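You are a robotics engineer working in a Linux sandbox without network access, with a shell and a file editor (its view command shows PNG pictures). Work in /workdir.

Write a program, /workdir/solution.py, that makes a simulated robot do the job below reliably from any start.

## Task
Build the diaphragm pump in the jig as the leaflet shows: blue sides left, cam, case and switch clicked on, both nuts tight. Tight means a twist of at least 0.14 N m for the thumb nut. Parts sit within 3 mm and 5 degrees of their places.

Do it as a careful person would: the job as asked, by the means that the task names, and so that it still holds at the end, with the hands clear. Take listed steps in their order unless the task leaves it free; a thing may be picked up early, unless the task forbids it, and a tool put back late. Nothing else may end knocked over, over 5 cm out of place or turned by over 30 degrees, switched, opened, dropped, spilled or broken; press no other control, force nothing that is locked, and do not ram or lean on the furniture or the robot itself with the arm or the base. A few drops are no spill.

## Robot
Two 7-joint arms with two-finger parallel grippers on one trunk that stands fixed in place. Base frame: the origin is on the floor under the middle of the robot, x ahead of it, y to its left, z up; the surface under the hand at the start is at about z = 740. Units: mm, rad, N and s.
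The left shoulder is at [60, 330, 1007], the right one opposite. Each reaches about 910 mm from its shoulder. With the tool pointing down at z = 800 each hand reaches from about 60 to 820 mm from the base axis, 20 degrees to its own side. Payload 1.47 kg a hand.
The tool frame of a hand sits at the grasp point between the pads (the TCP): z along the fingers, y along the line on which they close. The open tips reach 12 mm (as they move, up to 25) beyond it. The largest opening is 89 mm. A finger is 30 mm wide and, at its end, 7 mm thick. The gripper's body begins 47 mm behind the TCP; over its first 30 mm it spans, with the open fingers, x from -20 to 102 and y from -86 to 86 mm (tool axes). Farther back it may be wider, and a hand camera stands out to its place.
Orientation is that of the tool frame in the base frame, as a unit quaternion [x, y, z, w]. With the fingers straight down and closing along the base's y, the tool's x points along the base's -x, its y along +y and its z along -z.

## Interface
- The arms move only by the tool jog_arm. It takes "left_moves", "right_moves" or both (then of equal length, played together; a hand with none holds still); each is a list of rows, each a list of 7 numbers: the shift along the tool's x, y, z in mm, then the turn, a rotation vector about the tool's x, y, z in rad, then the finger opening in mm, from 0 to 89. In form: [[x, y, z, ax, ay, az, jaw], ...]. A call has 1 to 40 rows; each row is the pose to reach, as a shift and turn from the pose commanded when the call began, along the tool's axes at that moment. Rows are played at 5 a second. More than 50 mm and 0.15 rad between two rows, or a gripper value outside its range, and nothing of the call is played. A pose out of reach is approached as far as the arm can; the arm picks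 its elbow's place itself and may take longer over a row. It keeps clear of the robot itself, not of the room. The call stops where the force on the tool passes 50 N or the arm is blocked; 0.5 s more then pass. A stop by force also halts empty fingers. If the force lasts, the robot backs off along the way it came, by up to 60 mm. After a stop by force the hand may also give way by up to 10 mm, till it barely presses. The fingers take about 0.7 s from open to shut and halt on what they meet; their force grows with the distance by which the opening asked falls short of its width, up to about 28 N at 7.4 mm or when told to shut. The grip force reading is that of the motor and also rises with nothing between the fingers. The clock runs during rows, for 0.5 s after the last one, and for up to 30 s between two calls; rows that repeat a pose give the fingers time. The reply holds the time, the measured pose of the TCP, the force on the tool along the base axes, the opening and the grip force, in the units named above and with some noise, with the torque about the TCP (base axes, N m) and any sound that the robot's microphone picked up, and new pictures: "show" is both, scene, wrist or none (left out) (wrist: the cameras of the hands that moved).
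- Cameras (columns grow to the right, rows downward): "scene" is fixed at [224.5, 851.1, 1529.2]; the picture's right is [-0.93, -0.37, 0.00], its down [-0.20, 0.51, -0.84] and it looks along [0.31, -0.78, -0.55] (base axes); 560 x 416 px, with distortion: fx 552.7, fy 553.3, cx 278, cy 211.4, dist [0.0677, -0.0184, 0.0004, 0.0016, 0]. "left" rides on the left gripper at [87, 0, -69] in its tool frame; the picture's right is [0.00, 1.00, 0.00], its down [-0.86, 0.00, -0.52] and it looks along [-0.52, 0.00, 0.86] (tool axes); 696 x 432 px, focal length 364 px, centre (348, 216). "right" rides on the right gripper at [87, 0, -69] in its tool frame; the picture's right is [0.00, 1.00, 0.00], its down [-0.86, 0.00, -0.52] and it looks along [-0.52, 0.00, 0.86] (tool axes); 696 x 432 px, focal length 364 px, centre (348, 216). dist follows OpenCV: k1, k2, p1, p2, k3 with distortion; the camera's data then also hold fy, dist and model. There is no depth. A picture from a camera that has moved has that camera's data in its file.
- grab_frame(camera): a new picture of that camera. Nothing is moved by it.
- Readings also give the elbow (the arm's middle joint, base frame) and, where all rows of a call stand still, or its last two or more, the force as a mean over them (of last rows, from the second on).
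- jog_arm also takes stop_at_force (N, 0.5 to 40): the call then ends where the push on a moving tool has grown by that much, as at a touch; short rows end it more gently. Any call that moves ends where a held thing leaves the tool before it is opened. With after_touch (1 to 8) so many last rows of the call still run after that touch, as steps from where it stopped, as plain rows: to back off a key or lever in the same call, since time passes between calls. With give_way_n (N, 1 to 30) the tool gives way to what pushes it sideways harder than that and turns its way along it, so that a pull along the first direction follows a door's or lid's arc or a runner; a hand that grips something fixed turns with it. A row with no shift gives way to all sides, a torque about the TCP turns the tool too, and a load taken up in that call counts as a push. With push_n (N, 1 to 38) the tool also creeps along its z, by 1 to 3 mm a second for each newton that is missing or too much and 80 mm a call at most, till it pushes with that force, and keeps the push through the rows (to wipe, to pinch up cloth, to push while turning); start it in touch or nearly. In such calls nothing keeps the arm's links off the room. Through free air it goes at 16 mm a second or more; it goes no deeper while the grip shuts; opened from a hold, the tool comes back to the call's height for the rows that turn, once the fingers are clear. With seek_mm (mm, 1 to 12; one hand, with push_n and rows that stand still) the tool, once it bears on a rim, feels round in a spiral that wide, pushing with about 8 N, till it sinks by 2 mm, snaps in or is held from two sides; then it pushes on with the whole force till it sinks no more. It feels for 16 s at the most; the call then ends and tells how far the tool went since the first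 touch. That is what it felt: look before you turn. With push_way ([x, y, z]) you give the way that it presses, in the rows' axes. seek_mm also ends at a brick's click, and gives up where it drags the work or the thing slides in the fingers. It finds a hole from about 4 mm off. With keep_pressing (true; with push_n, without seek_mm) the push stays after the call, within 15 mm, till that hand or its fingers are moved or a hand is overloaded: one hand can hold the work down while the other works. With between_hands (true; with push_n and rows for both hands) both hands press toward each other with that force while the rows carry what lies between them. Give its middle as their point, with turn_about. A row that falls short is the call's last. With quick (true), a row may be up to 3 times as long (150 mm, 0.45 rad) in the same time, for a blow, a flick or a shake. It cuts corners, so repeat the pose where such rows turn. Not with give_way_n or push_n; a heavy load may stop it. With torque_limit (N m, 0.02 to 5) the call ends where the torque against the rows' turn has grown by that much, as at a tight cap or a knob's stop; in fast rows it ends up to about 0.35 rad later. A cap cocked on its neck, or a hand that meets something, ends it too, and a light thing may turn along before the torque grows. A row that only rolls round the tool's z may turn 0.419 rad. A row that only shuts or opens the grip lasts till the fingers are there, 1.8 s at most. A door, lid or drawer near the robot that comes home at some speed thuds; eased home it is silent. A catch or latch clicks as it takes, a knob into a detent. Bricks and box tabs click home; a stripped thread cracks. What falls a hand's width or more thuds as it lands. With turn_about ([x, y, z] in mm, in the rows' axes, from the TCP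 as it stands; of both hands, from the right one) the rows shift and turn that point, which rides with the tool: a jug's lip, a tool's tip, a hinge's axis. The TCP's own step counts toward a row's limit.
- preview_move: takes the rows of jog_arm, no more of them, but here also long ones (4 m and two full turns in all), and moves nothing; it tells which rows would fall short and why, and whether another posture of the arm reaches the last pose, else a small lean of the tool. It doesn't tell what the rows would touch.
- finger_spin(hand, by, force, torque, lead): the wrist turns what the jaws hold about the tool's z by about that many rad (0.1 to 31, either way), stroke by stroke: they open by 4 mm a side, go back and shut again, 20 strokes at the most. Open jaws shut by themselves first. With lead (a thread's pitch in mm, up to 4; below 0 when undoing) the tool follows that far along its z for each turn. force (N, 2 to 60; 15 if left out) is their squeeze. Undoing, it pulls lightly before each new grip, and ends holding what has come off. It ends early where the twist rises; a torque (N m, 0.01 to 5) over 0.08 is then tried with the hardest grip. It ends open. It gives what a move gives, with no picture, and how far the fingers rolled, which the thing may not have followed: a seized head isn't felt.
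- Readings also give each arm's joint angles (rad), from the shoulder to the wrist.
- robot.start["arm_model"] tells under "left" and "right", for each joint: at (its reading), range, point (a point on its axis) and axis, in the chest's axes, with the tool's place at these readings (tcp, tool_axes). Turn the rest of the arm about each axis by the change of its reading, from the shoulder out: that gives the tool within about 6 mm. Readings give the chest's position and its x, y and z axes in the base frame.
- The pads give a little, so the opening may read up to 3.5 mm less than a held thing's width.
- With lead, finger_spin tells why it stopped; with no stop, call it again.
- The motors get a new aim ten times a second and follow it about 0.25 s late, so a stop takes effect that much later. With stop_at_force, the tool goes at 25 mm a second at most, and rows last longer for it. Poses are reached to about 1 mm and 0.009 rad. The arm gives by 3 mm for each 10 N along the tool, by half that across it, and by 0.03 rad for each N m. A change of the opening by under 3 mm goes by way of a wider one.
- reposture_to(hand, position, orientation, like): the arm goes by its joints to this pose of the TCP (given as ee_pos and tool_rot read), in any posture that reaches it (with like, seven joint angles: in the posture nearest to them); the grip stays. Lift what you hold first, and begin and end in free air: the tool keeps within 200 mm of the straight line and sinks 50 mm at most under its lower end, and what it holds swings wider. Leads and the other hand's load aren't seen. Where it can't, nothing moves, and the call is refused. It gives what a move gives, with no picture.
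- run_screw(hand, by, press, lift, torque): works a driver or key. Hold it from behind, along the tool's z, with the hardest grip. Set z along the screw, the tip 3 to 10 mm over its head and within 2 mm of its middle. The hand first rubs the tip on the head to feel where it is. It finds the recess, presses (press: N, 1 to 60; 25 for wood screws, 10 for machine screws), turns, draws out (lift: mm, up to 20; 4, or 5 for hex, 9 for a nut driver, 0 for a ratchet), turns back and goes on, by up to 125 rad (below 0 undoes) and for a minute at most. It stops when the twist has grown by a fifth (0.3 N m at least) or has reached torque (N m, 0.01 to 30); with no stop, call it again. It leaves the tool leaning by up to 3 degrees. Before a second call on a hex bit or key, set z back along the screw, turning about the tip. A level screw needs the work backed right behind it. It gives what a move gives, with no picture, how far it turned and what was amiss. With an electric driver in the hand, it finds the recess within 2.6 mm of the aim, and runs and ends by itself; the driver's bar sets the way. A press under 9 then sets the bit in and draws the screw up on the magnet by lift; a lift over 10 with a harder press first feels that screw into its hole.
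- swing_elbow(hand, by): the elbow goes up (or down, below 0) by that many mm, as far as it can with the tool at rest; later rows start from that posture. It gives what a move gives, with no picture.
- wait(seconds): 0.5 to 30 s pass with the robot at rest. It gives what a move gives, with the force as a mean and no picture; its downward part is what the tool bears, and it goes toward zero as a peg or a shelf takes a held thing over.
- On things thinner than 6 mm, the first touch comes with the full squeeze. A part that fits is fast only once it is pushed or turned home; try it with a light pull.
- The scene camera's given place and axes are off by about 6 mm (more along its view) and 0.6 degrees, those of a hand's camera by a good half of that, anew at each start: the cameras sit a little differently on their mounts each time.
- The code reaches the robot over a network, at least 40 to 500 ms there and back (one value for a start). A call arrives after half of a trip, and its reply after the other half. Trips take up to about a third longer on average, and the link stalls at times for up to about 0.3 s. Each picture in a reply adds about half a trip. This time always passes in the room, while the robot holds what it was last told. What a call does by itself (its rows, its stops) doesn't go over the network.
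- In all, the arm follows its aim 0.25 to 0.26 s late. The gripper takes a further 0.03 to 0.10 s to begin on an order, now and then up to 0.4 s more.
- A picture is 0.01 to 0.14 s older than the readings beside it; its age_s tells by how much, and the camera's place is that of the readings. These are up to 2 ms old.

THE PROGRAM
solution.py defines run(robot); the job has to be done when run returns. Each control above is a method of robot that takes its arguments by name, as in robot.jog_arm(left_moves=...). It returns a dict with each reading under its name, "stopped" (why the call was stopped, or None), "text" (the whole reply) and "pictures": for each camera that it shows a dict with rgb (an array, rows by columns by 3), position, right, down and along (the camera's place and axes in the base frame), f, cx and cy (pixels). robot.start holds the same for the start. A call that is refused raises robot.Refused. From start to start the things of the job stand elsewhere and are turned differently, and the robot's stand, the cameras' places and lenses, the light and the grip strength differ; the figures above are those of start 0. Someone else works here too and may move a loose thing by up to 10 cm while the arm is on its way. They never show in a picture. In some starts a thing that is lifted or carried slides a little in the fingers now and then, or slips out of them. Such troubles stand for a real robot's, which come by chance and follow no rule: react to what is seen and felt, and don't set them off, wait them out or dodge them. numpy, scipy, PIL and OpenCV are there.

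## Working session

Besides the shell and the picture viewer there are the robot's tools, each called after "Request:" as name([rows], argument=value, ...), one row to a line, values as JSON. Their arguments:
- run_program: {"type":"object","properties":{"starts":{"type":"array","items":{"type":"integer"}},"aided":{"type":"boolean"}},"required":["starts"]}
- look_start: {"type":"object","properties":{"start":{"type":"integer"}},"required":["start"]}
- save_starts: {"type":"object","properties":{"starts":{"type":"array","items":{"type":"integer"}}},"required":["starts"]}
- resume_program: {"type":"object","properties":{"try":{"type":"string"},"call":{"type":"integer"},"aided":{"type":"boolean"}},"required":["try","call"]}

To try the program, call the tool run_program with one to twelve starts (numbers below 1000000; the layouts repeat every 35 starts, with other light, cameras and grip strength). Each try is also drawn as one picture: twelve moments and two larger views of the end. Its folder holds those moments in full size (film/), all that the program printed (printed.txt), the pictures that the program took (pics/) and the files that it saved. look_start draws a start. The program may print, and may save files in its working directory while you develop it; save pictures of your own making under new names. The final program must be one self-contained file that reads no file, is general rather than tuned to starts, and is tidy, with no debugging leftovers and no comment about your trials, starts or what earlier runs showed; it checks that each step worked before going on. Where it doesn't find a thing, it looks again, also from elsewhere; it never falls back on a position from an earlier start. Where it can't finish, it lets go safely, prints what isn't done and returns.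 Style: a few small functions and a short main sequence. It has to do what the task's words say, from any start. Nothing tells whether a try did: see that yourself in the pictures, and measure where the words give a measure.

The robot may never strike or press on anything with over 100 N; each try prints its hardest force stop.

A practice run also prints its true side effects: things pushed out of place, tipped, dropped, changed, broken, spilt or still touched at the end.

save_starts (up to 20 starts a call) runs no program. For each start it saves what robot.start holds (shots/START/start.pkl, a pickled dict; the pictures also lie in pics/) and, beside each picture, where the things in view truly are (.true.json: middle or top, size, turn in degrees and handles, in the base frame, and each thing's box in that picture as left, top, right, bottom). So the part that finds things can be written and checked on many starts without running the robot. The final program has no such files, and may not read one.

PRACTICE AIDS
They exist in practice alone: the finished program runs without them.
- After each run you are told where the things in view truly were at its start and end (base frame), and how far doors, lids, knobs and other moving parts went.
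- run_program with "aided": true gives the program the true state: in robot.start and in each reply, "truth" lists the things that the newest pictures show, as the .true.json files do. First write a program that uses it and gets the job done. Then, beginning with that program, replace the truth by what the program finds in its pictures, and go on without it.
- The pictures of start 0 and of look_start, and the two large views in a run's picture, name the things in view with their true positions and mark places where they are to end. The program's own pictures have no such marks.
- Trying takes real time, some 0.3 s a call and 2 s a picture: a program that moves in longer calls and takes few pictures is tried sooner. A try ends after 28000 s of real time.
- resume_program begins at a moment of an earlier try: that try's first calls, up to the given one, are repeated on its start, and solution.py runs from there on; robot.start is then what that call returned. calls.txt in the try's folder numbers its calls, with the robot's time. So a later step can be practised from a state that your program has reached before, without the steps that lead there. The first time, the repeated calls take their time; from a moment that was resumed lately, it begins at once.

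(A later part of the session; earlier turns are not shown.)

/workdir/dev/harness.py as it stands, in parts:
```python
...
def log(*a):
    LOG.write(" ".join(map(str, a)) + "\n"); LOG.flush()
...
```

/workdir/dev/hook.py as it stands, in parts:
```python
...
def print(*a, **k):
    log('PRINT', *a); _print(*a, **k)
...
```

Request:
run_program(starts=[0,3,10,11,12,13,14,15,16,17,18,19], aided=true)

```text
start 0: the program ran to its end; ended at 1792 s after 725 calls; force stops 0; side effects: none; picture: runs/031_start0/film.png
truly, at the start (base frame, mm): large motor middle [715.0, 124.0, 772.0], turned 113.0 degrees; wobble plate middle [430.0, -7.0, 748.0], turned 107.0 degrees; diaphragm holder middle [521.0, 93.0, 747.0], turned 146.0 degrees; valve plate middle [747.0, -146.0, 746.0], turned 117.0 degrees; blue inlet valve middle [587.0, 5.0, 748.0], turned 171.0 degrees; red outlet valve middle [517.0, 0.0, 748.0], turned -25.0 degrees; pump head middle [673.0, -258.0, 751.0], turned -154.0 degrees; brass cam middle [754.0, 30.0, 745.0], turned 76.0 degrees; crank case middle [625.0, 106.0, 775.0], turned 34.0 degrees; thumb nut middle [534.0, -88.0, 747.0], turned -44.0 degrees; thumb nut middle [591.0, -129.0, 747.0], turned 128.0 degrees; pressure switch middle [562.0, -219.0, 753.0], turned -111.0 degrees; piped intake weight middle [707.0, 264.0, 757.0], turned 90.0 degrees; short intake tube middle [712.0, 315.0, 760.0]; piped bottle collar middle [743.0, 342.0, 770.0], turned -90.0 degrees; leaded lamp plate middle [767.0, 305.0, 770.0], turned -90.0 degrees
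truly, at the end (base frame, mm): diaphragm holder middle [660.0, -25.0, 817.0], turned 87.0 degrees; valve plate middle [660.0, -25.0, 830.0], turned -94.0 degrees; red outlet valve middle [659.0, -36.0, 838.0], turned -101.0 degrees; pump head middle [660.0, -25.0, 847.0], turned -94.0 degrees; crank case middle [660.0, -25.0, 826.0], turned 87.0 degrees; thumb nut middle [642.0, -5.0, 859.0], turned -115.0 degrees; pressure switch middle [562.0, -219.0, 753.0], turned -111.0 degrees; leaded battery cell middle [717.0, 438.0, 765.0], turned -180.0 degrees; short intake tube middle [712.0, 315.0, 760.0]; piped intake weight middle [707.0, 264.0, 757.0], turned 90.0 degrees; red cell wire middle [734.0, 422.0, 757.0]; black cell wire middle [736.0, 417.0, 757.0]; piped bottle collar middle [743.0, 342.0, 770.0], turned -90.0 degrees; leaded pump middle [767.0, 398.0, 770.0], turned -90.0 degrees; short feed tube middle [769.0, 350.0, 773.0]; leaded lamp plate middle [767.0, 305.0, 770.0], turned -90.0 degrees
Mishap: the right hand was stopped on its way.
Mishap: the right hand was stopped on its way.
Stopped: a thumb nut does not get tight. Not fitted: thumb nut, thumb nut, pressure switch.

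start 3: the program ran to its end; ended at 1554 s after 694 calls; force stops 0; side effects: none; picture: runs/031_start3/film.png
truly, at the start (base frame, mm): large motor middle [708.0, 53.0, 772.0], turned 166.0 degrees; wobble plate middle [729.0, 230.0, 748.0], turned -8.0 degrees; diaphragm holder middle [418.0, 141.0, 747.0], turned 62.0 degrees; valve plate middle [416.0, -69.0, 746.0], turned 150.0 degrees; blue inlet valve middle [500.0, -262.0, 748.0], turned -14.0 degrees; red outlet valve middle [726.0, -49.0, 748.0], turned 117.0 degrees; pump head middle [797.0, -247.0, 751.0], turned -113.0 degrees; brass cam middle [747.0, 145.0, 745.0], turned 55.0 degrees; crank case middle [577.0, 163.0, 775.0], turned -130.0 degrees; thumb nut middle [536.0, -75.0, 747.0], turned 100.0 degrees; thumb nut middle [677.0, -53.0, 747.0], turned 175.0 degrees; pressure switch middle [543.0, -227.0, 753.0], turned 173.0 degrees; piped intake weight middle [657.0, 314.0, 757.0], turned 90.0 degrees; short intake tube middle [662.0, 365.0, 760.0]; leaded lamp plate middle [717.0, 355.0, 770.0], turned -90.0 degrees; piped bottle collar middle [693.0, 392.0, 770.0], turned -90.0 degrees
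truly, at the end (base frame, mm): large motor middle [610.0, 25.0, 778.0], turned -93.0 degrees; diaphragm holder middle [610.0, 25.0, 817.0], turned 88.0 degrees; valve plate middle [610.0, 25.0, 830.0], turned -93.0 degrees; pump head middle [610.0, 25.0, 847.0], turned -92.0 degrees; crank case middle [610.0, 25.0, 826.0], turned -92.0 degrees; thumb nut middle [592.0, 45.0, 859.0], turned 21.0 degrees; thumb nut middle [677.0, -53.0, 747.0], turned 175.0 degrees; pressure switch middle [543.0, -227.0, 753.0], turned 173.0 degrees; short intake tube middle [662.0, 365.0, 760.0]; piped intake weight middle [657.0, 314.0, 757.0], turned 90.0 degrees; leaded lamp plate middle [717.0, 355.0, 770.0], turned -90.0 degrees
Mishap: the left hand was stopped on its way.
Mishap: the valve plate slid in the fingers.
Stopped: a thumb nut does not get tight. Not fitted: thumb nut, thumb nut, pressure switch.

start 10: the program ran to its end; ended at 1571 s after 572 calls; force stops 0; side effects: none; picture: runs/031_start10/film.png
truly, at the start (base frame, mm): large motor middle [510.0, 326.0, 772.0], turned -80.0 degrees; wobble plate middle [455.0, 166.0, 748.0], turned 33.0 degrees; diaphragm holder middle [378.0, 263.0, 747.0], turned -150.0 degrees; valve plate middle [741.0, 285.0, 746.0], turned 155.0 degrees; blue inlet valve middle [687.0, 30.0, 748.0], turned -55.0 degrees; red outlet valve middle [562.0, -109.0, 748.0], turned 95.0 degrees; pump head middle [570.0, 12.0, 751.0], turned 102.0 degrees; brass cam middle [719.0, 126.0, 745.0], turned -177.0 degrees; crank case middle [655.0, 239.0, 775.0], turned 93.0 degrees; thumb nut middle [411.0, 33.0, 747.0], turned 113.0 degrees; thumb nut middle [464.0, -26.0, 747.0], turned -153.0 degrees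; pressure switch middle [702.0, -120.0, 753.0], turned -150.0 degrees; piped intake weight middle [657.0, 414.0, 757.0], turned 90.0 degrees; short intake tube middle [662.0, 465.0, 760.0]; piped bottle collar middle [693.0, 492.0, 770.0], turned -90.0 degrees; leaded lamp plate middle [717.0, 455.0, 770.0], turned -90.0 degrees
truly, at the end (base frame, mm): diaphragm holder middle [610.0, 125.0, 817.0], turned -92.0 degrees; valve plate middle [610.0, 125.0, 830.0], turned -92.0 degrees; pump head middle [610.0, 125.0, 847.0], turned -93.0 degrees; crank case middle [610.0, 125.0, 826.0], turned 87.0 degrees; thumb nut middle [411.0, 33.0, 747.0], turned 113.0 degrees; thumb nut middle [592.0, 145.0, 859.0], turned 130.0 degrees; pressure switch middle [702.0, -120.0, 753.0], turned -150.0 degrees; piped intake weight middle [657.0, 414.0, 757.0], turned 90.0 degrees; short intake tube middle [662.0, 465.0, 760.0]; piped bottle collar middle [693.0, 492.0, 770.0], turned -90.0 degrees; leaded lamp plate middle [717.0, 455.0, 770.0], turned -90.0 degrees; leaded battery cell middle [667.0, 588.0, 765.0], turned -180.0 degrees; short feed tube middle [719.0, 500.0, 773.0]; black cell wire middle [686.0, 567.0, 757.0]; red cell wire middle [684.0, 572.0, 757.0]; pump clamp middle [495.0, 740.0, 752.0], turned -90.0 degrees
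Stopped: a thumb nut does not get tight. Not fitted: thumb nut, thumb nut, pressure switch.

start 11: the program ran to its end; ended at 1904 s after 694 calls; force stops 0; side effects: none; picture: runs/031_start11/film.png
truly, at the start (base frame, mm): large motor middle [714.0, 89.0, 772.0], turned 120.0 degrees; wobble plate middle [770.0, -105.0, 748.0], turned -55.0 degrees; diaphragm holder middle [500.0, 83.0, 747.0], turned 162.0 degrees; valve plate middle [561.0, -228.0, 746.0], turned -26.0 degrees; blue inlet valve middle [597.0, 83.0, 748.0], turned 149.0 degrees; red outlet valve middle [794.0, 29.0, 748.0], turned -19.0 degrees; pump head middle [685.0, -207.0, 751.0], turned -9.0 degrees; brass cam middle [746.0, 22.0, 745.0], turned -56.0 degrees; crank case middle [614.0, 150.0, 775.0], turned 16.0 degrees; thumb nut middle [544.0, 7.0, 747.0], turned -116.0 degrees; thumb nut middle [666.0, -117.0, 747.0], turned 86.0 degrees; pressure switch middle [558.0, -60.0, 753.0], turned 140.0 degrees; piped intake weight middle [707.0, 264.0, 757.0], turned 90.0 degrees; short intake tube middle [712.0, 315.0, 760.0]; leaded lamp plate middle [767.0, 305.0, 770.0], turned -90.0 degrees; piped bottle collar middle [743.0, 342.0, 770.0], turned -90.0 degrees
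truly, at the end (base frame, mm): large motor middle [660.0, -25.0, 778.0], turned 87.0 degrees; diaphragm holder middle [660.0, -25.0, 817.0], turned 88.0 degrees; valve plate middle [660.0, -25.0, 830.0], turned -92.0 degrees; red outlet valve middle [660.0, -35.0, 838.0], turned -127.0 degrees; pump head middle [660.0, -25.0, 848.0], turned -92.0 degrees; crank case middle [660.0, -25.0, 826.0], turned 88.0 degrees; thumb nut middle [642.0, -5.0, 859.0], turned 38.0 degrees; pump clamp middle [545.0, 590.0, 752.0], turned -90.0 degrees; leaded battery cell middle [717.0, 438.0, 765.0], turned -180.0 degrees; short intake tube middle [712.0, 315.0, 760.0]; piped intake weight middle [707.0, 264.0, 757.0], turned 90.0 degrees; red cell wire middle [734.0, 422.0, 757.0]; black cell wire middle [736.0, 417.0, 757.0]; piped bottle collar middle [743.0, 342.0, 770.0], turned -90.0 degrees; bare housing half middle [595.0, 655.0, 748.0], turned -90.0 degrees; leaded pump middle [767.0, 398.0, 770.0], turned -90.0 degrees
Mishap: the motor slid in the fingers.
Mishap: the diaphragm holder slid in the fingers.
Mishap: the fingers missed the valve plate.
Stopped: a thumb nut does not get tight. Not fitted: thumb nut, thumb nut, pressure switch.

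start 12: the program ran to its end; ended at 1579 s after 567 calls; force stops 0; side effects: none; picture: runs/031_start12/film.png
truly, at the start (base frame, mm): large motor middle [665.0, 175.0, 772.0], turned -1.0 degrees; wobble plate middle [542.0, -14.0, 748.0], turned -167.0 degrees; diaphragm holder middle [468.0, -21.0, 747.0], turned 106.0 degrees; valve plate middle [682.0, 89.0, 746.0], turned -131.0 degrees; blue inlet valve middle [534.0, 179.0, 748.0], turned -135.0 degrees; red outlet valve middle [687.0, -301.0, 748.0], turned -37.0 degrees; pump head middle [524.0, 80.0, 751.0], turned -94.0 degrees; brass cam middle [712.0, -6.0, 745.0], turned 12.0 degrees; crank case middle [600.0, 144.0, 775.0], turned -84.0 degrees; thumb nut middle [695.0, -112.0, 747.0], turned 92.0 degrees; thumb nut middle [482.0, -180.0, 747.0], turned 65.0 degrees; pressure switch middle [672.0, -180.0, 753.0], turned 34.0 degrees; piped intake weight middle [657.0, 264.0, 757.0], turned 90.0 degrees; short intake tube middle [662.0, 315.0, 760.0]; piped bottle collar middle [693.0, 342.0, 770.0], turned -90.0 degrees; leaded lamp plate middle [717.0, 305.0, 770.0], turned -90.0 degrees
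truly, at the end (base frame, mm): diaphragm holder middle [610.0, -24.0, 817.0], turned 88.0 degrees; valve plate middle [610.0, -24.0, 830.0], turned -92.0 degrees; pump head middle [610.0, -25.0, 848.0], turned -91.0 degrees; crank case middle [610.0, -25.0, 826.0], turned -92.0 degrees; thumb nut middle [592.0, -5.0, 859.0], turned 54.0 degrees; thumb nut middle [482.0, -180.0, 747.0], turned 65.0 degrees; pressure switch middle [672.0, -180.0, 753.0], turned 34.0 degrees; pump clamp middle [495.0, 590.0, 752.0], turned -90.0 degrees; leaded battery cell middle [667.0, 438.0, 765.0], turned -180.0 degrees; short intake tube middle [662.0, 315.0, 760.0]; red cell wire middle [684.0, 422.0, 757.0]; piped intake weight middle [657.0, 264.0, 757.0], turned 90.0 degrees; black cell wire middle [686.0, 417.0, 757.0]; piped bottle collar middle [693.0, 342.0, 770.0], turned -90.0 degrees; leaded pump middle [717.0, 398.0, 770.0], turned -90.0 degrees; short feed tube middle [719.0, 350.0, 773.0]
Stopped: a thumb nut does not get tight. Not fitted: thumb nut, thumb nut, pressure switch.

start 13: the program ran to its end; ended at 1474 s after 548 calls; force stops 0; side effects: none; picture: runs/031_start13/film.png
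truly, at the start (base frame, mm): large motor middle [507.0, 125.0, 772.0], turned -107.0 degrees; wobble plate middle [614.0, 122.0, 748.0], turned -138.0 degrees; diaphragm holder middle [478.0, -132.0, 747.0], turned 77.0 degrees; valve plate middle [718.0, -204.0, 746.0], turned -162.0 degrees; blue inlet valve middle [545.0, -49.0, 748.0], turned -146.0 degrees; red outlet valve middle [528.0, -197.0, 748.0], turned 110.0 degrees; pump head middle [813.0, -261.0, 751.0], turned -119.0 degrees; brass cam middle [791.0, 24.0, 745.0], turned -36.0 degrees; crank case middle [610.0, 205.0, 775.0], turned 25.0 degrees; thumb nut middle [582.0, -118.0, 747.0], turned -5.0 degrees; thumb nut middle [652.0, -100.0, 747.0], turned -175.0 degrees; pressure switch middle [515.0, -264.0, 753.0], turned 92.0 degrees; piped intake weight middle [707.0, 314.0, 757.0], turned 90.0 degrees; short intake tube middle [712.0, 365.0, 760.0]
truly, at the end (base frame, mm): large motor middle [660.0, 25.0, 778.0], turned -93.0 degrees; diaphragm holder middle [660.0, 25.0, 817.0], turned 87.0 degrees; valve plate middle [660.0, 25.0, 830.0], turned -93.0 degrees; pump head middle [660.0, 25.0, 848.0], turned -93.0 degrees; crank case middle [660.0, 25.0, 826.0], turned 87.0 degrees; thumb nut middle [582.0, -118.0, 747.0], turned -5.0 degrees; thumb nut middle [642.0, 45.0, 859.0], turned 125.0 degrees; pressure switch middle [515.0, -264.0, 753.0], turned 92.0 degrees; pump clamp middle [545.0, 640.0, 752.0], turned -90.0 degrees; short intake tube middle [712.0, 365.0, 760.0]; piped intake weight middle [707.0, 314.0, 757.0], turned 90.0 degrees; leaded battery cell middle [717.0, 488.0, 765.0], turned -180.0 degrees; piped bottle collar middle [743.0, 392.0, 770.0], turned -90.0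 degrees; red cell wire middle [734.0, 472.0, 757.0]; black cell wire middle [736.0, 467.0, 757.0]; leaded lamp plate middle [767.0, 355.0, 770.0], turned -90.0 degrees
Stopped: a thumb nut does not get tight. Not fitted: thumb nut, thumb nut, pressure switch.

start 14: the program ran to its end; ended at 1397 s after 572 calls; force stops 0; side effects: none; picture: runs/031_start14/film.png
truly, at the start (base frame, mm): large motor middle [590.0, 61.0, 772.0], turned 93.0 degrees; wobble plate middle [444.0, 222.0, 748.0], turned -165.0 degrees; diaphragm holder middle [490.0, 94.0, 747.0], turned -81.0 degrees; valve plate middle [475.0, -63.0, 746.0], turned 18.0 degrees; blue inlet valve middle [793.0, 160.0, 748.0], turned -129.0 degrees; red outlet valve middle [751.0, -156.0, 748.0], turned 91.0 degrees; pump head middle [476.0, -204.0, 751.0], turned 7.0 degrees; brass cam middle [779.0, 30.0, 745.0], turned 45.0 degrees; crank case middle [649.0, 187.0, 775.0], turned 83.0 degrees; thumb nut middle [505.0, 29.0, 747.0], turned 49.0 degrees; thumb nut middle [612.0, -86.0, 747.0], turned -158.0 degrees; pressure switch middle [645.0, -166.0, 753.0], turned -102.0 degrees; piped intake weight middle [707.0, 314.0, 757.0], turned 90.0 degrees
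truly, at the end (base frame, mm): diaphragm holder middle [660.0, 25.0, 817.0], turned -93.0 degrees; valve plate middle [660.0, 25.0, 830.0], turned -93.0 degrees; pump head middle [660.0, 25.0, 847.0], turned -94.0 degrees; crank case middle [660.0, 25.0, 826.0], turned 86.0 degrees; thumb nut middle [505.0, 29.0, 747.0], turned 49.0 degrees; thumb nut middle [642.0, 45.0, 859.0], turned 120.0 degrees; pressure switch middle [645.0, -166.0, 753.0], turned -102.0 degrees; short intake tube middle [712.0, 365.0, 760.0]; piped intake weight middle [707.0, 314.0, 757.0], turned 90.0 degrees; piped bottle collar middle [743.0, 392.0, 770.0], turned -90.0 degrees; red cell wire middle [734.0, 472.0, 757.0]; black cell wire middle [736.0, 467.0, 757.0]; leaded lamp plate middle [767.0, 355.0, 770.0], turned -90.0 degrees; short feed tube middle [769.0, 400.0, 773.0]; leaded pump middle [767.0, 448.0, 770.0], turned -90.0 degrees
Stopped: a thumb nut does not get tight. Not fitted: thumb nut, thumb nut, pressure switch.

start 15: the program ran to its end; ended at 2400 s after 804 calls; force stops 0; side effects: none; picture: runs/031_start15/film.png
truly, at the start (base frame, mm): large motor middle [679.0, 241.0, 772.0], turned 101.0 degrees; wobble plate middle [522.0, 96.0, 748.0], turned 177.0 degrees; diaphragm holder middle [481.0, 183.0, 747.0], turned 24.0 degrees; valve plate middle [757.0, -176.0, 746.0], turned -101.0 degrees; blue inlet valve middle [614.0, -257.0, 748.0], turned 72.0 degrees; red outlet valve middle [590.0, 112.0, 748.0], turned 33.0 degrees; pump head middle [725.0, 54.0, 751.0], turned -108.0 degrees; brass cam middle [746.0, 154.0, 745.0], turned -23.0 degrees; crank case middle [593.0, 175.0, 775.0], turned -73.0 degrees; thumb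 nut middle [533.0, 32.0, 747.0], turned 155.0 degrees; thumb nut middle [440.0, 3.0, 747.0], turned 8.0 degrees; pressure switch middle [614.0, -135.0, 753.0], turned -25.0 degrees; piped intake weight middle [657.0, 314.0, 757.0], turned 90.0 degrees; short intake tube middle [662.0, 365.0, 760.0]; leaded lamp plate middle [717.0, 355.0, 770.0], turned -90.0 degrees; leaded battery cell middle [667.0, 488.0, 765.0], turned -180.0 degrees
truly, at the end (base frame, mm): large motor middle [610.0, 25.0, 778.0], turned 88.0 degrees; diaphragm holder middle [610.0, 25.0, 817.0], turned 88.0 degrees; valve plate middle [610.0, 25.0, 830.0], turned -92.0 degrees; pump head middle [610.0, 26.0, 847.0], turned -92.0 degrees; crank case middle [610.0, 25.0, 826.0], turned -92.0 degrees; thumb nut middle [592.0, 45.0, 859.0], turned 126.0 degrees; pressure switch middle [614.0, -135.0, 753.0], turned -25.0 degrees; short intake tube middle [662.0, 365.0, 760.0]; piped intake weight middle [657.0, 314.0, 757.0], turned 90.0 degrees; leaded lamp plate middle [717.0, 355.0, 770.0], turned -90.0 degrees; black lamp wire middle [761.0, 461.0, 759.0]; red lamp wire middle [767.0, 460.0, 757.0]
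Mishap: the left hand was stopped on its way.
Mishap: the fingers met something on the way to the crank case.
Mishap: the fingers met something on the way to the crank case.
Mishap: the fingers met something on the way to the crank case.
Mishap: the fingers met something on the way to the crank case.
Mishap: the fingers met something on the way to the crank case.
Mishap: the fingers met something on the way to the crank case.
Mishap: the left hand was stopped on its way.
Stopped: a thumb nut does not get tight. Not fitted: thumb nut, thumb nut, pressure switch.

start 16: the program ran to its end; ended at 1626 s after 622 calls; force stops 0; side effects: none; picture: runs/031_start16/film.png
truly, at the start (base frame, mm): large motor middle [765.0, -73.0, 772.0], turned -94.0 degrees; wobble plate middle [716.0, -154.0, 748.0], turned 41.0 degrees; diaphragm holder middle [522.0, 159.0, 747.0], turned 113.0 degrees; valve plate middle [420.0, -131.0, 746.0], turned 141.0 degrees; blue inlet valve middle [530.0, -152.0, 748.0], turned -86.0 degrees; red outlet valve middle [604.0, -292.0, 748.0], turned 98.0 degrees; pump head middle [705.0, -241.0, 751.0], turned -106.0 degrees; brass cam middle [818.0, 123.0, 745.0], turned 153.0 degrees; crank case middle [680.0, 135.0, 775.0], turned -99.0 degrees; thumb nut middle [473.0, 16.0, 747.0], turned 158.0 degrees; thumb nut middle [531.0, -97.0, 747.0], turned 72.0 degrees; pressure switch middle [533.0, -35.0, 753.0], turned -74.0 degrees; piped intake weight middle [707.0, 264.0, 757.0], turned 90.0 degrees; short intake tube middle [712.0, 315.0, 760.0]; leaded lamp plate middle [767.0, 305.0, 770.0], turned -90.0 degrees; piped bottle collar middle [743.0, 342.0, 770.0], turned -90.0 degrees
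truly, at the end (base frame, mm): large motor middle [660.0, -25.0, 778.0], turned -93.0 degrees; diaphragm holder middle [661.0, -25.0, 817.0], turned 87.0 degrees; valve plate middle [660.0, -25.0, 830.0], turned -93.0 degrees; pump head middle [660.0, -25.0, 848.0], turned -93.0 degrees; crank case middle [660.0, -25.0, 826.0], turned -93.0 degrees; thumb nut middle [642.0, -5.0, 859.0], turned 87.0 degrees; thumb nut middle [531.0, -97.0, 747.0], turned 72.0 degrees; pressure switch middle [533.0, -35.0, 753.0], turned -74.0 degrees; pump clamp middle [545.0, 590.0, 752.0], turned -90.0 degrees; leaded battery cell middle [717.0, 438.0, 765.0], turned -180.0 degrees; short intake tube middle [712.0, 315.0, 760.0]; piped intake weight middle [707.0, 264.0, 757.0], turned 90.0 degrees; red cell wire middle [734.0, 422.0, 757.0]; black cell wire middle [736.0, 417.0, 757.0]; piped bottle collar middle [743.0, 342.0, 770.0], turned -90.0 degrees; bare housing half middle [595.0, 655.0, 748.0], turned -90.0 degrees
Stopped: a thumb nut does not get tight. Not fitted: thumb nut, thumb nut, pressure switch.

start 17: the program ran to its end; ended at 1690 s after 763 calls; force stops 0; side effects: none; picture: runs/031_start17/film.png
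truly, at the start (base frame, mm): large motor middle [581.0, -147.0, 772.0], turned -167.0 degrees; wobble plate middle [671.0, 69.0, 748.0], turned 80.0 degrees; diaphragm holder middle [473.0, 26.0, 747.0], turned 2.0 degrees; valve plate middle [593.0, -245.0, 746.0], turned -8.0 degrees; blue inlet valve middle [664.0, 234.0, 748.0], turned 18.0 degrees; red outlet valve middle [526.0, -102.0, 748.0], turned 91.0 degrees; pump head middle [700.0, -178.0, 751.0], turned -130.0 degrees; brass cam middle [533.0, 98.0, 745.0], turned -111.0 degrees; crank case middle [634.0, 159.0, 775.0], turned -76.0 degrees; thumb nut middle [563.0, -87.0, 747.0], turned -178.0 degrees; thumb nut middle [617.0, -80.0, 747.0], turned 100.0 degrees; pressure switch middle [372.0, -151.0, 753.0], turned -121.0 degrees; short intake tube middle [662.0, 365.0, 760.0]; leaded lamp plate middle [717.0, 355.0, 770.0], turned -90.0 degrees; piped bottle collar middle [693.0, 392.0, 770.0], turned -90.0 degrees; short feed tube middle [719.0, 400.0, 773.0]
truly, at the end (base frame, mm): 
Mishap: the cam did not click on.
Mishap: the cam did not click on.
Mishap: the cam did not click on.
Mishap: the cam did not click on.
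Mishap: the cam did not click on.
Mishap: the cam did not click on.
Mishap: the cam did not click on.
Mishap: the cam did not click on.
Mishap: the cam did not click on.
Mishap: the cam did not click on.
Mishap: the cam did not click on.
Mishap: the cam did not click on.
Mishap: the cam did not click on.
Mishap: the cam did not click on.
Stopped: the cam could not be fitted. Not fitted: cam, crank case, wobble plate, diaphragm holder, valve plate, blue inlet valve, red outlet valve, pump head, thumb nut, thumb nut, pressure switch.

start 18: the program ran to its end; ended at 1433 s after 568 calls; force stops 0; side effects: none; picture: runs/031_start18/film.png
truly, at the start (base frame, mm): large motor middle [676.0, 110.0, 772.0], turned -170.0 degrees; wobble plate middle [523.0, -163.0, 748.0], turned -178.0 degrees; diaphragm holder middle [385.0, 11.0, 747.0], turned 93.0 degrees; valve plate middle [723.0, -63.0, 746.0], turned -178.0 degrees; blue inlet valve middle [719.0, -264.0, 748.0], turned -148.0 degrees; red outlet valve middle [572.0, -333.0, 748.0], turned 33.0 degrees; pump head middle [437.0, -227.0, 751.0], turned -138.0 degrees; brass cam middle [685.0, 63.0, 745.0], turned -3.0 degrees; crank case middle [600.0, 91.0, 775.0], turned 177.0 degrees; thumb nut middle [517.0, -115.0, 747.0], turned 112.0 degrees; thumb nut middle [635.0, -196.0, 747.0], turned 71.0 degrees; pressure switch middle [557.0, -226.0, 753.0], turned 145.0 degrees; piped intake weight middle [657.0, 214.0, 757.0], turned 90.0 degrees
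truly, at the end (base frame, mm): large motor middle [610.0, -75.0, 778.0], turned -92.0 degrees; wobble plate middle [610.0, -75.0, 813.0], turned -157.0 degrees; diaphragm holder middle [610.0, -74.0, 817.0], turned 87.0 degrees; valve plate middle [610.0, -74.0, 830.0], turned -93.0 degrees; pump head middle [610.0, -74.0, 847.0], turned -93.0 degrees; brass cam middle [610.0, -75.0, 805.0], turned -27.0 degrees; crank case middle [610.0, -75.0, 826.0], turned 87.0 degrees; thumb nut middle [517.0, -115.0, 747.0], turned 112.0 degrees; thumb nut middle [592.0, -55.0, 859.0], turned -1.0 degrees; pressure switch middle [557.0, -226.0, 753.0], turned 145.0 degrees; pump clamp middle [495.0, 540.0, 752.0], turned -90.0 degrees; leaded battery cell middle [667.0, 388.0, 765.0], turned -180.0 degrees; red cell wire middle [684.0, 372.0, 757.0]; short intake tube middle [662.0, 265.0, 760.0]; black cell wire middle [686.0, 367.0, 757.0]; bare housing half middle [545.0, 605.0, 748.0], turned -90.0 degrees
Stopped: a thumb nut does not get tight. Not fitted: thumb nut, thumb nut, pressure switch.

start 19: the program ran to its end; ended at 1441 s after 580 calls; force stops 0; side effects: none; picture: runs/031_start19/film.png
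truly, at the start (base frame, mm): large motor middle [732.0, 115.0, 772.0], turned 50.0 degrees; wobble plate middle [494.0, 227.0, 748.0], turned 66.0 degrees; diaphragm holder middle [728.0, 318.0, 747.0], turned -88.0 degrees; valve plate middle [750.0, -152.0, 746.0], turned 146.0 degrees; blue inlet valve middle [578.0, 224.0, 748.0], turned 94.0 degrees; red outlet valve middle [618.0, 25.0, 748.0], turned -69.0 degrees; pump head middle [521.0, -9.0, 751.0], turned -69.0 degrees; brass cam middle [714.0, 167.0, 745.0], turned 54.0 degrees; crank case middle [646.0, 270.0, 775.0], turned -80.0 degrees; thumb nut middle [454.0, 127.0, 747.0], turned 165.0 degrees; thumb nut middle [403.0, 52.0, 747.0], turned 47.0 degrees; pressure switch middle [545.0, -113.0, 753.0], turned 168.0 degrees
truly, at the end (base frame, mm): large motor middle [610.0, 125.0, 778.0], turned 87.0 degrees; diaphragm holder middle [610.0, 125.0, 817.0], turned -92.0 degrees; valve plate middle [610.0, 124.0, 830.0], turned -92.0 degrees; pump head middle [610.0, 125.0, 848.0], turned -92.0 degrees; crank case middle [610.0, 125.0, 826.0], turned -93.0 degrees; thumb nut middle [592.0, 145.0, 859.0], turned -29.0 degrees; pressure switch middle [545.0, -113.0, 753.0], turned 168.0 degrees; piped intake weight middle [657.0, 414.0, 757.0], turned 90.0 degrees; short intake tube middle [662.0, 465.0, 760.0]; leaded lamp plate middle [717.0, 455.0, 770.0], turned -90.0 degrees
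Mishap: the diaphragm holder slid in the fingers.
Stopped: a thumb nut does not get tight. Not fitted: thumb nut, thumb nut, pressure switch.
```

```bash
cd /workdir; awk '/saved step9/{f=1} f' runs/031_start10/log.txt | grep -v view | cut -c1-520 | head -34; grep -c stroke runs/031_start10/log.txt
```

```text
== saved step9 at call 317
[317] plan thumb nut left [464.31 -26.53  -0.  ] roll 1.51 lean 0.0 cost 0.48 goal False
[320] hover [-0.32 -0.07  0.    0.   -0.   -0.  ] [0.77, 0.73]
   #321 t768 jog_arm left {'stop_at_force': 6} pos [464.2 -27.1 785.9] F [-0.4  0.7  0.4] T [-0.02  0.   -0.03] w 34.8 g 0.0 | 
   #322 t770 jog_arm left {'stop_at_force': 6} pos [464.2 -26.8 772.3] F [ 0.7 -0.5  0. ] T [0.   0.01 0.04] w 34.8 g 0.1 | 
[325] taken [ 0.12 -0.13  0.04  0.   -0.    0.  ] 0.47 21.3
[328] carried 0 0.98 21.3
   #333 t788 jog_arm left {'stop_at_force': 4} pos [592.5 143.7 892.5] F [-0.5  0.2 -0.7] T [-0.02  0.03  0.01] w 21.3 g 27.8 | stopped in row 3 (left hand): the force on the tool changed by as much as was asked; the commanded pose now lies on the row's line, as far along as the tool got
[333] gap [ 0.1   0.14  8.14 -0.    0.    0.  ] []
   #334 t790 jog_arm left {'push_n': 7} pos [592.6 143.8 893.2] F [-1.7  0.7  6.2] T [ 0.06  0.02 -0.01] w 21.3 g 28.3 | 
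[334] gap [ 0.23  0.18  8.84 -0.   -0.    0.  ] []
[334] gap [ 0.23  0.18  8.84 -0.   -0.    0.  ] []
[337] carried 0 0.97 21.3
   #342 t800 jog_arm left {'stop_at_force': 4} pos [593.4 143.8 893.3] F [-0.3  0.8  1. ] T [0.   0.01 0.03] w 21.3 g 27.7 | stopped in row 3 (left hand): the force on the tool changed by as much as was asked; the commanded pose now lies on the row's line, as far along as the tool got
[342] gap [ 1.    0.25  8.94 -0.    0.    0.  ] []
   #343 t802 jog_arm left {'push_n': 7} pos [593.5 143.7 893.2] F [-0.9  2.4  6.4] T [0.03 0.08 0.  ] w 21.3 g 28.2 | 
[343] gap [ 1.19  0.12  8.84 -0.   -0.    0.  ] []
[343] gap [ 1.19  0.12  8.84 -0.   -0.    0.  ] []
[346] carried 0 0.97 21.3
   #349 t810 jog_arm left {'stop_at_force': 4} pos [592.7 144.5 893.2] F [-0.3  0.8  0.7] T [-0.01  0.   -0.02] w 21.3 g 27.6 | stopped in row 3 (left hand): the force on the tool changed by as much as was asked; the commanded pose now lies on the row's line, as far along as the tool got
[349] gap [ 0.3   0.95  8.84 -0.    0.    0.  ] []
   #350 t811 jog_arm left {'push_n': 7} pos [592.7 144.4 893.1] F [-0.9  1.2  7.2] T [ 0.03  0.06 -0.04] w 21.3 g 28.4 | 
[350] gap [ 0.41  0.75  8.74 -0.   -0.   -0.  ] []
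[350] gap [ 0.41  0.75  8.74 -0.   -0.   -0.  ] []
[353] carried 0 0.97 21.3
   #358 t822 jog_arm left {'stop_at_force': 4} pos [591.5 144.1 889.1] F [-0.4  0.5 -0.7] T [ 0.05 -0.03 -0.01] w 21.3 g 27.9 | stopped in row 3 (left hand): the force on the tool changed by as much as was asked; the commanded pose now lies on the row's line, as far along as the tool got
[358] gap [-0.9   0.53  4.74 -0.    0.   -0.  ] []
[358] gap [-0.9   0.53  4.74 -0.    0.   -0.  ] []
   #359 t872 finger_spin left {'by': 13, 'lead': 0.8, 'force': 25, 'torque': 0.26} pos [591.2 145.2 887.8] F [-0.7 -0.7 -0.4] T [ 0.02  0.02 -0.01] w 32.3 g 0.0 | fingers rolled: 13.003 strokes: 5
   #364 t926 finger_spin left {'by': 13, 'lead': 0.1, 'force': 25, 'torque': 0.26} pos [591.5 145.6 885.2] F [ 0.1 -0.4  0.2] T [-0.01  0.    0.  ] w 32.3 g 0.1 | fingers rolled: 13.003 strokes: 5
   #370 t991 finger_spin left {'by': 13, 'lead': 0.1, 'force': 25, 'torque': 0.26} pos [591.3 143.9 884.3] F [ 0.6 -0.2  0.6] T [0.   0.02 0.04] w 33.0 g 0.0 | fingers rolled: 12.531 strokes: 6 stopped: the twist at the wrist rose to the torque asked for
TWISTED left [0.164, 0.389, 0.197, 1.758, -0.086, 1.005, -0.002] [592.24 143.59 892.76] 3.08 0.0
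   #373 t1002 jog_arm left {'stop_at_force': 5} pos [592.3 143.6 880.4] F [0.4 0.4 0. ] T [-0.01 -0.02  0.01] w 33.0 g 0.1 | 
   #375 t1008 jog_arm left {'torque_limit': 0.26} pos [592.5 143.8 880.8] F [0.5 0.5 0.9] T [-0.02 -0.01  0.04] w 21.6 g 27.8 | stopped in row 10 (left hand): the torque grew by the amount asked
43
```

```bash
cd /workdir && for s in 10 0 14; do awk '/saved step9/{f=1} f' runs/031_start$s/log.txt | grep -E 'finger_spin|\] stroke' | cut -c1-220 | head -9; done; grep -h -E 'finger_spin|rolled' runs/025_start{1,2,4,5,6}/log.txt | cut -c1-260 | head -50
```

```text
   #359 t872 finger_spin left {'by': 13, 'lead': 0.8, 'force': 25, 'torque': 0.26} pos [591.2 145.2 887.8] F [-0.7 -0.7 -0.4] T [ 0.02  0.02 -0.01] w 32.3 g 0.0 | fingers rolled: 13.003 strokes: 5
   #364 t926 finger_spin left {'by': 13, 'lead': 0.1, 'force': 25, 'torque': 0.26} pos [591.5 145.6 885.2] F [ 0.1 -0.4  0.2] T [-0.01  0.    0.  ] w 32.3 g 0.1 | fingers rolled: 13.003 strokes: 5
   #370 t991 finger_spin left {'by': 13, 'lead': 0.1, 'force': 25, 'torque': 0.26} pos [591.3 143.9 884.3] F [ 0.6 -0.2  0.6] T [0.   0.02 0.04] w 33.0 g 0.0 | fingers rolled: 12.531 strokes: 6 stopped: the twist at the 
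[375] stroke [ 0.16 -0.29 -0.04  0.    0.    0.3 ] 0.06 stopped in row 10 (left hand): the torque grew by the amount asked; the commanded pose is now the measured one
[380] stroke [ 0.44 -0.41 -0.14  0.   -0.    0.31] 0.08 stopped in row 10 (left hand): the torque grew by the amount asked; the commanded pose is now the measured one
[385] stroke [0.13 0.15 0.26 0.   0.   0.79] 0.13 None
[390] stroke [ 0.09  0.06 -0.34  0.    0.01  0.8 ] 0.16 None
[395] stroke [-0.08 -0.09  0.26  0.   -0.01  0.8 ] 0.13 None
[400] stroke [-0.12 -0.18 -0.14  0.   -0.    0.8 ] 0.11 None
   #516 t1165 finger_spin right {'by': 13, 'lead': 0.8, 'force': 25, 'torque': 0.26} pos [642.1  -5.1 888.4] F [ 0.2 -0.7 -0.3] T [ 0.   -0.02  0.  ] w 32.4 g 0.1 | fingers rolled: 13.003 strokes: 5
   #519 t1215 finger_spin right {'by': 13, 'lead': 0.1, 'force': 25, 'torque': 0.26} pos [641.9  -4.8 884. ] F [-0.3 -1.  -0.8] T [ 0.02  0.   -0.02] w 32.4 g 0.1 | fingers rolled: 13.003 strokes: 5
   #522 t1273 finger_spin right {'by': 13, 'lead': 0.1, 'force': 25, 'torque': 0.26} pos [642.3  -5.1 884.8] F [ 0.3 -0.5 -0.1] T [0.03 0.02 0.02] w 32.8 g 0.0 | fingers rolled: 12.217 strokes: 6 stopped: the twist at th
[528] stroke [-0.12  0.25 -0.14 -0.   -0.    0.79] 0.18 None
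[533] stroke [ 0.02  0.08  0.16 -0.    0.    0.79] 0.12 None
[538] stroke [-0.18 -0.38 -0.14 -0.   -0.    0.8 ] 0.08 None
[543] stroke [-0.11  0.03  0.16 -0.   -0.    0.79] 0.05 None
[548] stroke [-0.16  0.16  0.16  0.    0.    0.8 ] 0.05 None
[553] stroke [ 0.14  0.36  0.06 -0.   -0.    0.42] 0.01 stopped in row 13 (right hand): the torque grew by the amount asked; the commanded pose is now the measured one
   #358 t767 finger_spin left {'by': 13, 'lead': 0.8, 'force': 25, 'torque': 0.26} pos [642.6  44.3 886.4] F [ 0.1  0.  -1.2] T [ 0.   -0.03  0.01] w 33.7 g 0.0 | fingers rolled: 13.003 strokes: 5
   #364 t820 finger_spin left {'by': 13, 'lead': 0.1, 'force': 25, 'torque': 0.26} pos [641.8  45.1 884.7] F [ 0.1 -0.3 -1.1] T [0.   0.   0.02] w 32.4 g 0.0 | fingers rolled: 13.003 strokes: 5
   #370 t882 finger_spin left {'by': 13, 'lead': 0.1, 'force': 25, 'torque': 0.26} pos [642.5  45.5 883.9] F [-0.6 -0.2  0.5] T [0.   0.05 0.  ] w 32.4 g 0.0 | fingers rolled: 12.008 strokes: 6 stopped: the twist at the 
[375] stroke [-0.2   0.27 -0.64  0.    0.    0.8 ] 0.09 None
[380] stroke [ 0.54 -0.05 -0.24  0.01 -0.    0.8 ] 0.0 None
[385] stroke [-0.07 -0.44  0.16  0.   -0.    0.8 ] 0.12 None
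[390] stroke [ 0.83 -0.39 -0.34  0.    0.    0.79] 0.1 None
[395] stroke [ 0.59 -0.18 -0.24  0.    0.    0.79] 0.1 None
[400] stroke [ 0.51 -0.36 -0.34  0.   -0.    0.8 ] 0.13 None
   #364 t833 finger_spin left {'by': 13, 'lead': 0.8, 'torque': 0.26} pos [641.8 146.5 887.2] F [-0.7 -0.5  0.1] T [-0.01  0.03  0.01] w 33.9 g 0.1 | fingers rolled: 13.003 strokes: 6
   #368 t886 finger_spin left {'by': 13, 'lead': 0.8, 'torque': 0.26} pos [641.4 144.8 885.3] F [ 0.7 -0.3  0.8] T [-0.02 -0.01  0.03] w 32.6 g 0.0 | fingers rolled: 13.003 strokes: 6
   #372 t938 finger_spin left {'by': 13, 'lead': 0.8, 'torque': 0.26} pos [641.6 145.5 885.5] F [-1.   0.5 -0.5] T [-0.01 -0.04  0.01] w 32.6 g 0.0 | fingers rolled: 13.003 strokes: 5
   #378 t1000 finger_spin left {'by': 13, 'lead': 0.8, 'torque': 0.26} pos [641.8 144.6 888.4] F [ 0.2 -0.6 -1.1] T [0.01 0.   0.01] w 33.6 g 0.0 | fingers rolled: 13.003 strokes: 5
   #384 t1066 finger_spin left {'by': 13, 'lead': 0.8, 'torque': 0.26} pos [641.5 145.4 887.8] F [ 0.6  0.2 -0.8] T [-0.04 -0.01 -0.01] w 32.8 g 0.1 | fingers rolled: 6.353 strokes: 7 stopped: the twist at the wrist rose to the torque asked for
   #411 t1161 finger_spin left {'by': 13, 'lead': 0.8, 'torque': 0.26} pos [677.6 105.9 887.7] F [-0.6  0.  -0.2] T [ 0.01 -0.04  0.02] w 32.7 g 0.0 | fingers rolled: 13.003 strokes: 6
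   #416 t1214 finger_spin left {'by': 13, 'lead': 0.8, 'torque': 0.26} pos [677.8 105.8 887. ] F [-0.3 -0.1  0.5] T [-0.01  0.02  0.01] w 32.4 g 0.1 | fingers rolled: 13.003 strokes: 5
   #422 t1269 finger_spin left {'by': 13, 'lead': 0.8, 'torque': 0.26} pos [678.2 106.6 885.7] F [1.  0.5 0.2] T [0. 0. 0.] w 32.7 g 0.0 | fingers rolled: 13.003 strokes: 5
   #428 t1330 finger_spin left {'by': 13, 'lead': 0.8, 'torque': 0.26} pos [677.9 105.9 887. ] F [ 0.  -0.9 -0.2] T [0.02 0.01 0.01] w 33.6 g 0.1 | fingers rolled: 13.003 strokes: 5
   #431 t1398 finger_spin left {'by': 13, 'lead': 0.8, 'torque': 0.26} pos [678.5 106.4 887.4] F [ 0.4 -0.6  0.3] T [0.03 0.02 0.  ] w 32.6 g 0.0 | fingers rolled: 13.003 strokes: 6
   #437 t1475 finger_spin left {'by': 13, 'lead': 0.8, 'torque': 0.26} pos [677.9 105.5 887.2] F [-0.7  0.1 -0.1] T [-0.04  0.06  0.01] w 33.5 g 0.0 | fingers rolled: 11.257 strokes: 7
   #443 t1537 finger_spin left {'by': 13, 'lead': 0.8, 'torque': 0.26} pos [678.  106.4 887.7] F [ 0.5 -0.6 -0.3] T [ 0.01  0.03 -0.02] w 32.9 g 0.1 | fingers rolled: 13.003 strokes: 6
   #364 t767 finger_spin left {'by': 13, 'lead': 0.8, 'torque': 0.26} pos [641.7  44.2 887.9] F [ 0.1 -0.5 -0.3] T [ 0.01 -0.03  0.01] w 33.9 g 0.1 | fingers rolled: 13.003 strokes: 5
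   #367 t826 finger_spin left {'by': 13, 'lead': 0.8, 'torque': 0.26} pos [642.3  45.3 885.9] F [-0.2 -0.1  1. ] T [-0.03 -0.02 -0.01] w 32.5 g 0.1 | fingers rolled: 13.003 strokes: 6
   #373 t879 finger_spin left {'by': 13, 'lead': 0.8, 'torque': 0.26} pos [641.7  45.2 884.5] F [-0.3  0.   0.6] T [-0.02  0.01  0.  ] w 33.1 g 0.1 | fingers rolled: 13.003 strokes: 6
   #376 t895 finger_spin left {'by': 13, 'lead': 0.8, 'torque': 0.26} pos [642.2  44.1 887.4] F [-0.1 -0.6 -0.6] T [-0.01  0.04  0.02] w 33.5 g 0.1 | fingers rolled: 0.681 strokes: 2 stopped: the twist at the wrist rose to the torque asked for
   #404 t983 finger_spin left {'by': 13, 'lead': 0.8, 'torque': 0.26} pos [678.6   6.4 886.7] F [ 0.1  0.3 -0.5] T [ 0.02  0.   -0.03] w 32.7 g 0.1 | fingers rolled: 13.003 strokes: 5
   #410 t1045 finger_spin left {'by': 13, 'lead': 0.8, 'torque': 0.26} pos [678.9   5.4 885.7] F [ 0.8 -0.2 -0.9] T [ 0.02  0.01 -0.04] w 32.8 g 0.0 | fingers rolled: 13.003 strokes: 6
   #414 t1114 finger_spin left {'by': 13, 'lead': 0.8, 'torque': 0.26} pos [677.7   7.  886.6] F [ 0.4 -0.2 -0.8] T [ 0.02 -0.02 -0.04] w 33.6 g 0.1 | fingers rolled: 12.776 strokes: 8 stopped: the twist at the wrist rose to the torque asked for
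   #412 t902 finger_spin left {'by': 13, 'lead': 0.8, 'torque': 0.26} pos [592.   46.4 888.1] F [-0.4 -0.9 -0.6] T [ 0.04  0.01 -0.01] w 32.4 g 0.0 | fingers rolled: 13.003 strokes: 5
   #418 t956 finger_spin left {'by': 13, 'lead': 0.8, 'torque': 0.26} pos [591.6  44.5 885.2] F [-0.3  1.  -0.2] T [0.05 0.01 0.04] w 32.4 g 0.0 | fingers rolled: 13.003 strokes: 5
   #424 t1025 finger_spin left {'by': 13, 'lead': 0.8, 'torque': 0.26} pos [592.4  45.  885.4] F [-0.1  0.4 -0.3] T [-0.04  0.    0.01] w 32.9 g 0.0 | fingers rolled: 12.06 strokes: 7 stopped: the twist at the wrist rose to the torque asked for
   #451 t1117 finger_spin right {'by': 13, 'lead': 0.8, 'torque': 0.26} pos [627.2   5.3 888. ] F [0.  0.  0.3] T [ 0.01 -0.02 -0.01] w 32.6 g 0.1 | fingers rolled: 13.003 strokes: 5
   #457 t1172 finger_spin right {'by': 13, 'lead': 0.8, 'torque': 0.26} pos [627.2   5.8 885.7] F [-1.4  0.3  0.2] T [-0.01  0.02  0.01] w 32.6 g 0.1 | fingers rolled: 13.003 strokes: 5
   #462 t1239 finger_spin right {'by': 13, 'lead': 0.8, 'torque': 0.26} pos [627.2   6.  886.2] F [-0.1  0.9 -0.2] T [-0.01  0.    0.01] w 32.7 g 0.1 | fingers rolled: 12.217 strokes: 7 stopped: the twist at the wrist rose to the torque asked for
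   #369 t715 finger_spin left {'by': 13, 'lead': 0.8, 'torque': 0.26} pos [591.4 144.3 885.6] F [-0.2  0.1  0.8] T [-0.04  0.   -0.02] w 32.6 g 0.1 | fingers rolled: 13.003 strokes: 5
   #374 t767 finger_spin left {'by': 13, 'lead': 0.8, 'torque': 0.26} pos [591.  145.2 885.1] F [0.1 0.4 0.4] T [ 0.04 -0.01 -0.01] w 32.6 g 0.1 | fingers rolled: 13.003 strokes: 5
   #380 t829 finger_spin left {'by': 13, 'lead': 0.8, 'torque': 0.26} pos [590.9 144.7 885.9] F [-0.1  0.4 -0.2] T [ 0.    0.02 -0.01] w 32.6 g 0.0 | fingers rolled: 13.003 strokes: 6
   #383 t861 finger_spin left {'by': 13, 'lead': 0.8, 'torque': 0.26} pos [591.8 145.4 887.6] F [-0.6 -0.5  0.2] T [0.05 0.02 0.01] w 32.9 g 0.0 | fingers rolled: 5.812 strokes: 4 stopped: the twist at the wrist rose to the torque asked for
```

```bash
cd /workdir && python - <<'E'
import re,glob,numpy as np
for f in sorted(glob.glob('runs/031_*/log.txt')):
    t=open(f).read()
    S=re.findall(r'\] stroke \[(.*?)\] (\S+) (\S+)',t)
    if not S: continue
    g=re.findall(r"torque_limit.* g (\S+)",t)
    st=np.array([s[2]!='None' for s in S]);tq=np.array([float(s[1]) for s in S]);an=np.array([float(s[0].split()[-1]) for s in S])
    print(f[9:16],'grip',np.median(np.float32(g)),'stopped',st.sum(),len(S),'angle at stop',np.round(np.median(an[st]),2) if st.any() else None,'resid unstopped',np.round(np.percentile(tq[~st],[5,50,95]),2) if (~st).any() else None,''.join('S' if x else '.' for x in st), [r[:6] for r in re.findall(r'rolled: (.*)',t)], re.findall(r'stopped: the (\w+)',t))
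E
grep -h -A1 "\] stroke" runs/031_start10/log.txt | grep -E '#' | head -2 | cut -c1-300;  grep -h "torque_limit" runs/031_start10/log.txt | head -12 | cut -c1-200
```

```text
start0/ grip 27.9 stopped 6 40 angle at stop 0.34 resid unstopped [0.06 0.18 0.3 ] .....S..S.S....S...................S...S ['13.003', '13.003', '12.217'] ['twist']
start10 grip 27.8 stopped 5 40 angle at stop 0.31 resid unstopped [0.05 0.13 0.25] SS.....S.......S.............S.......... ['13.003', '13.003', '12.531'] ['twist']
start11 grip 27.9 stopped 2 40 angle at stop 0.25 resid unstopped [0.03 0.15 0.24] .................S................S..... ['13.003', '13.003', '12.671'] ['twist']
start12 grip 27.9 stopped 3 40 angle at stop 0.39 resid unstopped [0.01 0.08 0.23] ........S.....S.................S....... ['13.003', '13.003', '12.671'] ['twist']
start13 grip 22.849998 stopped 2 40 angle at stop 0.57 resid unstopped [0.04 0.14 0.21] S...................S................... ['13.003', '13.003', '12.654'] ['twist']
start14 grip 27.9 stopped 5 40 angle at stop 0.33 resid unstopped [0.04 0.13 0.26] .............S........SS...S..........S. ['13.003', '13.003', '12.008'] ['twist']
start15 grip 27.9 stopped 5 40 angle at stop 0.34 resid unstopped [0.05 0.15 0.29] ........SSS......................SS..... ['13.003', '13.003', '12.078'] ['twist']
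start16 grip 20.9 stopped 0 40 angle at stop None resid unstopped [0.01 0.06 0.2 ] ........................................ ['13.003', '13.003', '13.003', '13.003', '13.003'] []
start18 grip 25.8 stopped 0 40 angle at stop None resid unstopped [0.01 0.08 0.19] ........................................ ['13.003', '13.003', '12.671'] ['twist']
start19 grip 27.9 stopped 3 40 angle at stop 0.29 resid unstopped [0.02 0.11 0.29] .......S............S............S...... ['13.003', '13.003', '12.06 '] ['twist']
start3/ grip 27.8 stopped 4 40 angle at stop 0.32 resid unstopped [0.04 0.12 0.26] S......S.......S..S..................... ['13.003', '13.003', '12.078'] ['twist']
   #375 t1008 jog_arm left {'torque_limit': 0.26} pos [592.5 143.8 880.8] F [0.5 0.5 0.9] T [-0.02 -0.01  0.04] w 21.6 g 27.8 | stopped in row 10 (left hand): the torque grew by the amount asked
   #380 t1019 jog_arm left {'torque_limit': 0.26} pos [592.8 143.8 880.9] F [-0.2  0.3 -0.4] T [-0.02  0.02  0.05] w 21.6 g 27.6 | stopped in row 10 (left hand): the torque grew by the amount asked
   #385 t1032 jog_arm left {'torque_limit': 0.26} pos [592.3 143.4 880.5] F [-0.3  0.5  0.2] T [0.   0.03 0.16] w 21.3 g 27.7 | 
   #390 t1046 jog_arm left {'torque_limit': 0.26} pos [592.3 143.5 881.1] F [-0.2  0.5  0.5] T [-0.02  0.04  0.14] w 21.3 g 27.8 | 
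   #395 t1060 jog_arm left {'torque_limit': 0.26} pos [592.2 143.7 880.5] F [1.2 0.7 0.1] T [ 0.04 -0.01  0.11] w 20.7 g 27.8 | 
   #400 t1074 jog_arm left {'torque_limit': 0.26} pos [592.2 143.8 880.9] F [-0.6  0.4  0. ] T [-0.02  0.01  0.09] w 21.2 g 28.3 | 
   #405 t1088 jog_arm left {'torque_limit': 0.26} pos [592.6 143.7 880.4] F [ 0.9  0.  -0.4] T [-0.01 -0.01  0.09] w 21.7 g 28.4 | 
   #410 t1102 jog_arm left {'torque_limit': 0.26} pos [592.6 143.6 881.2] F [0.4 0.9 0.1] T [0.   0.   0.03] w 21.5 g 27.5 | stopped in row 12 (left hand): the torque grew by the amount asked
   #415 t1116 jog_arm left {'torque_limit': 0.26} pos [592.3 143.7 880.4] F [0.4 0.  0.6] T [-0.01  0.04  0.05] w 21.6 g 27.9 | 
   #420 t1130 jog_arm left {'torque_limit': 0.26} pos [592.1 143.9 880.8] F [0.4 0.2 0.1] T [-0.02 -0.01 -0.03] w 21.5 g 28.5 | 
   #425 t1145 jog_arm left {'torque_limit': 0.26} pos [592.1 144.1 880.5] F [ 0.4  1.6 -0.1] T [0.04 0.04 0.08] w 21.4 g 27.7 | 
   #430 t1159 jog_arm left {'torque_limit': 0.26} pos [592.3 143.4 880.8] F [ 0.6  0.  -0.3] T [-0.02 -0.04  0.08] w 21.5 g 27.4 | 
```

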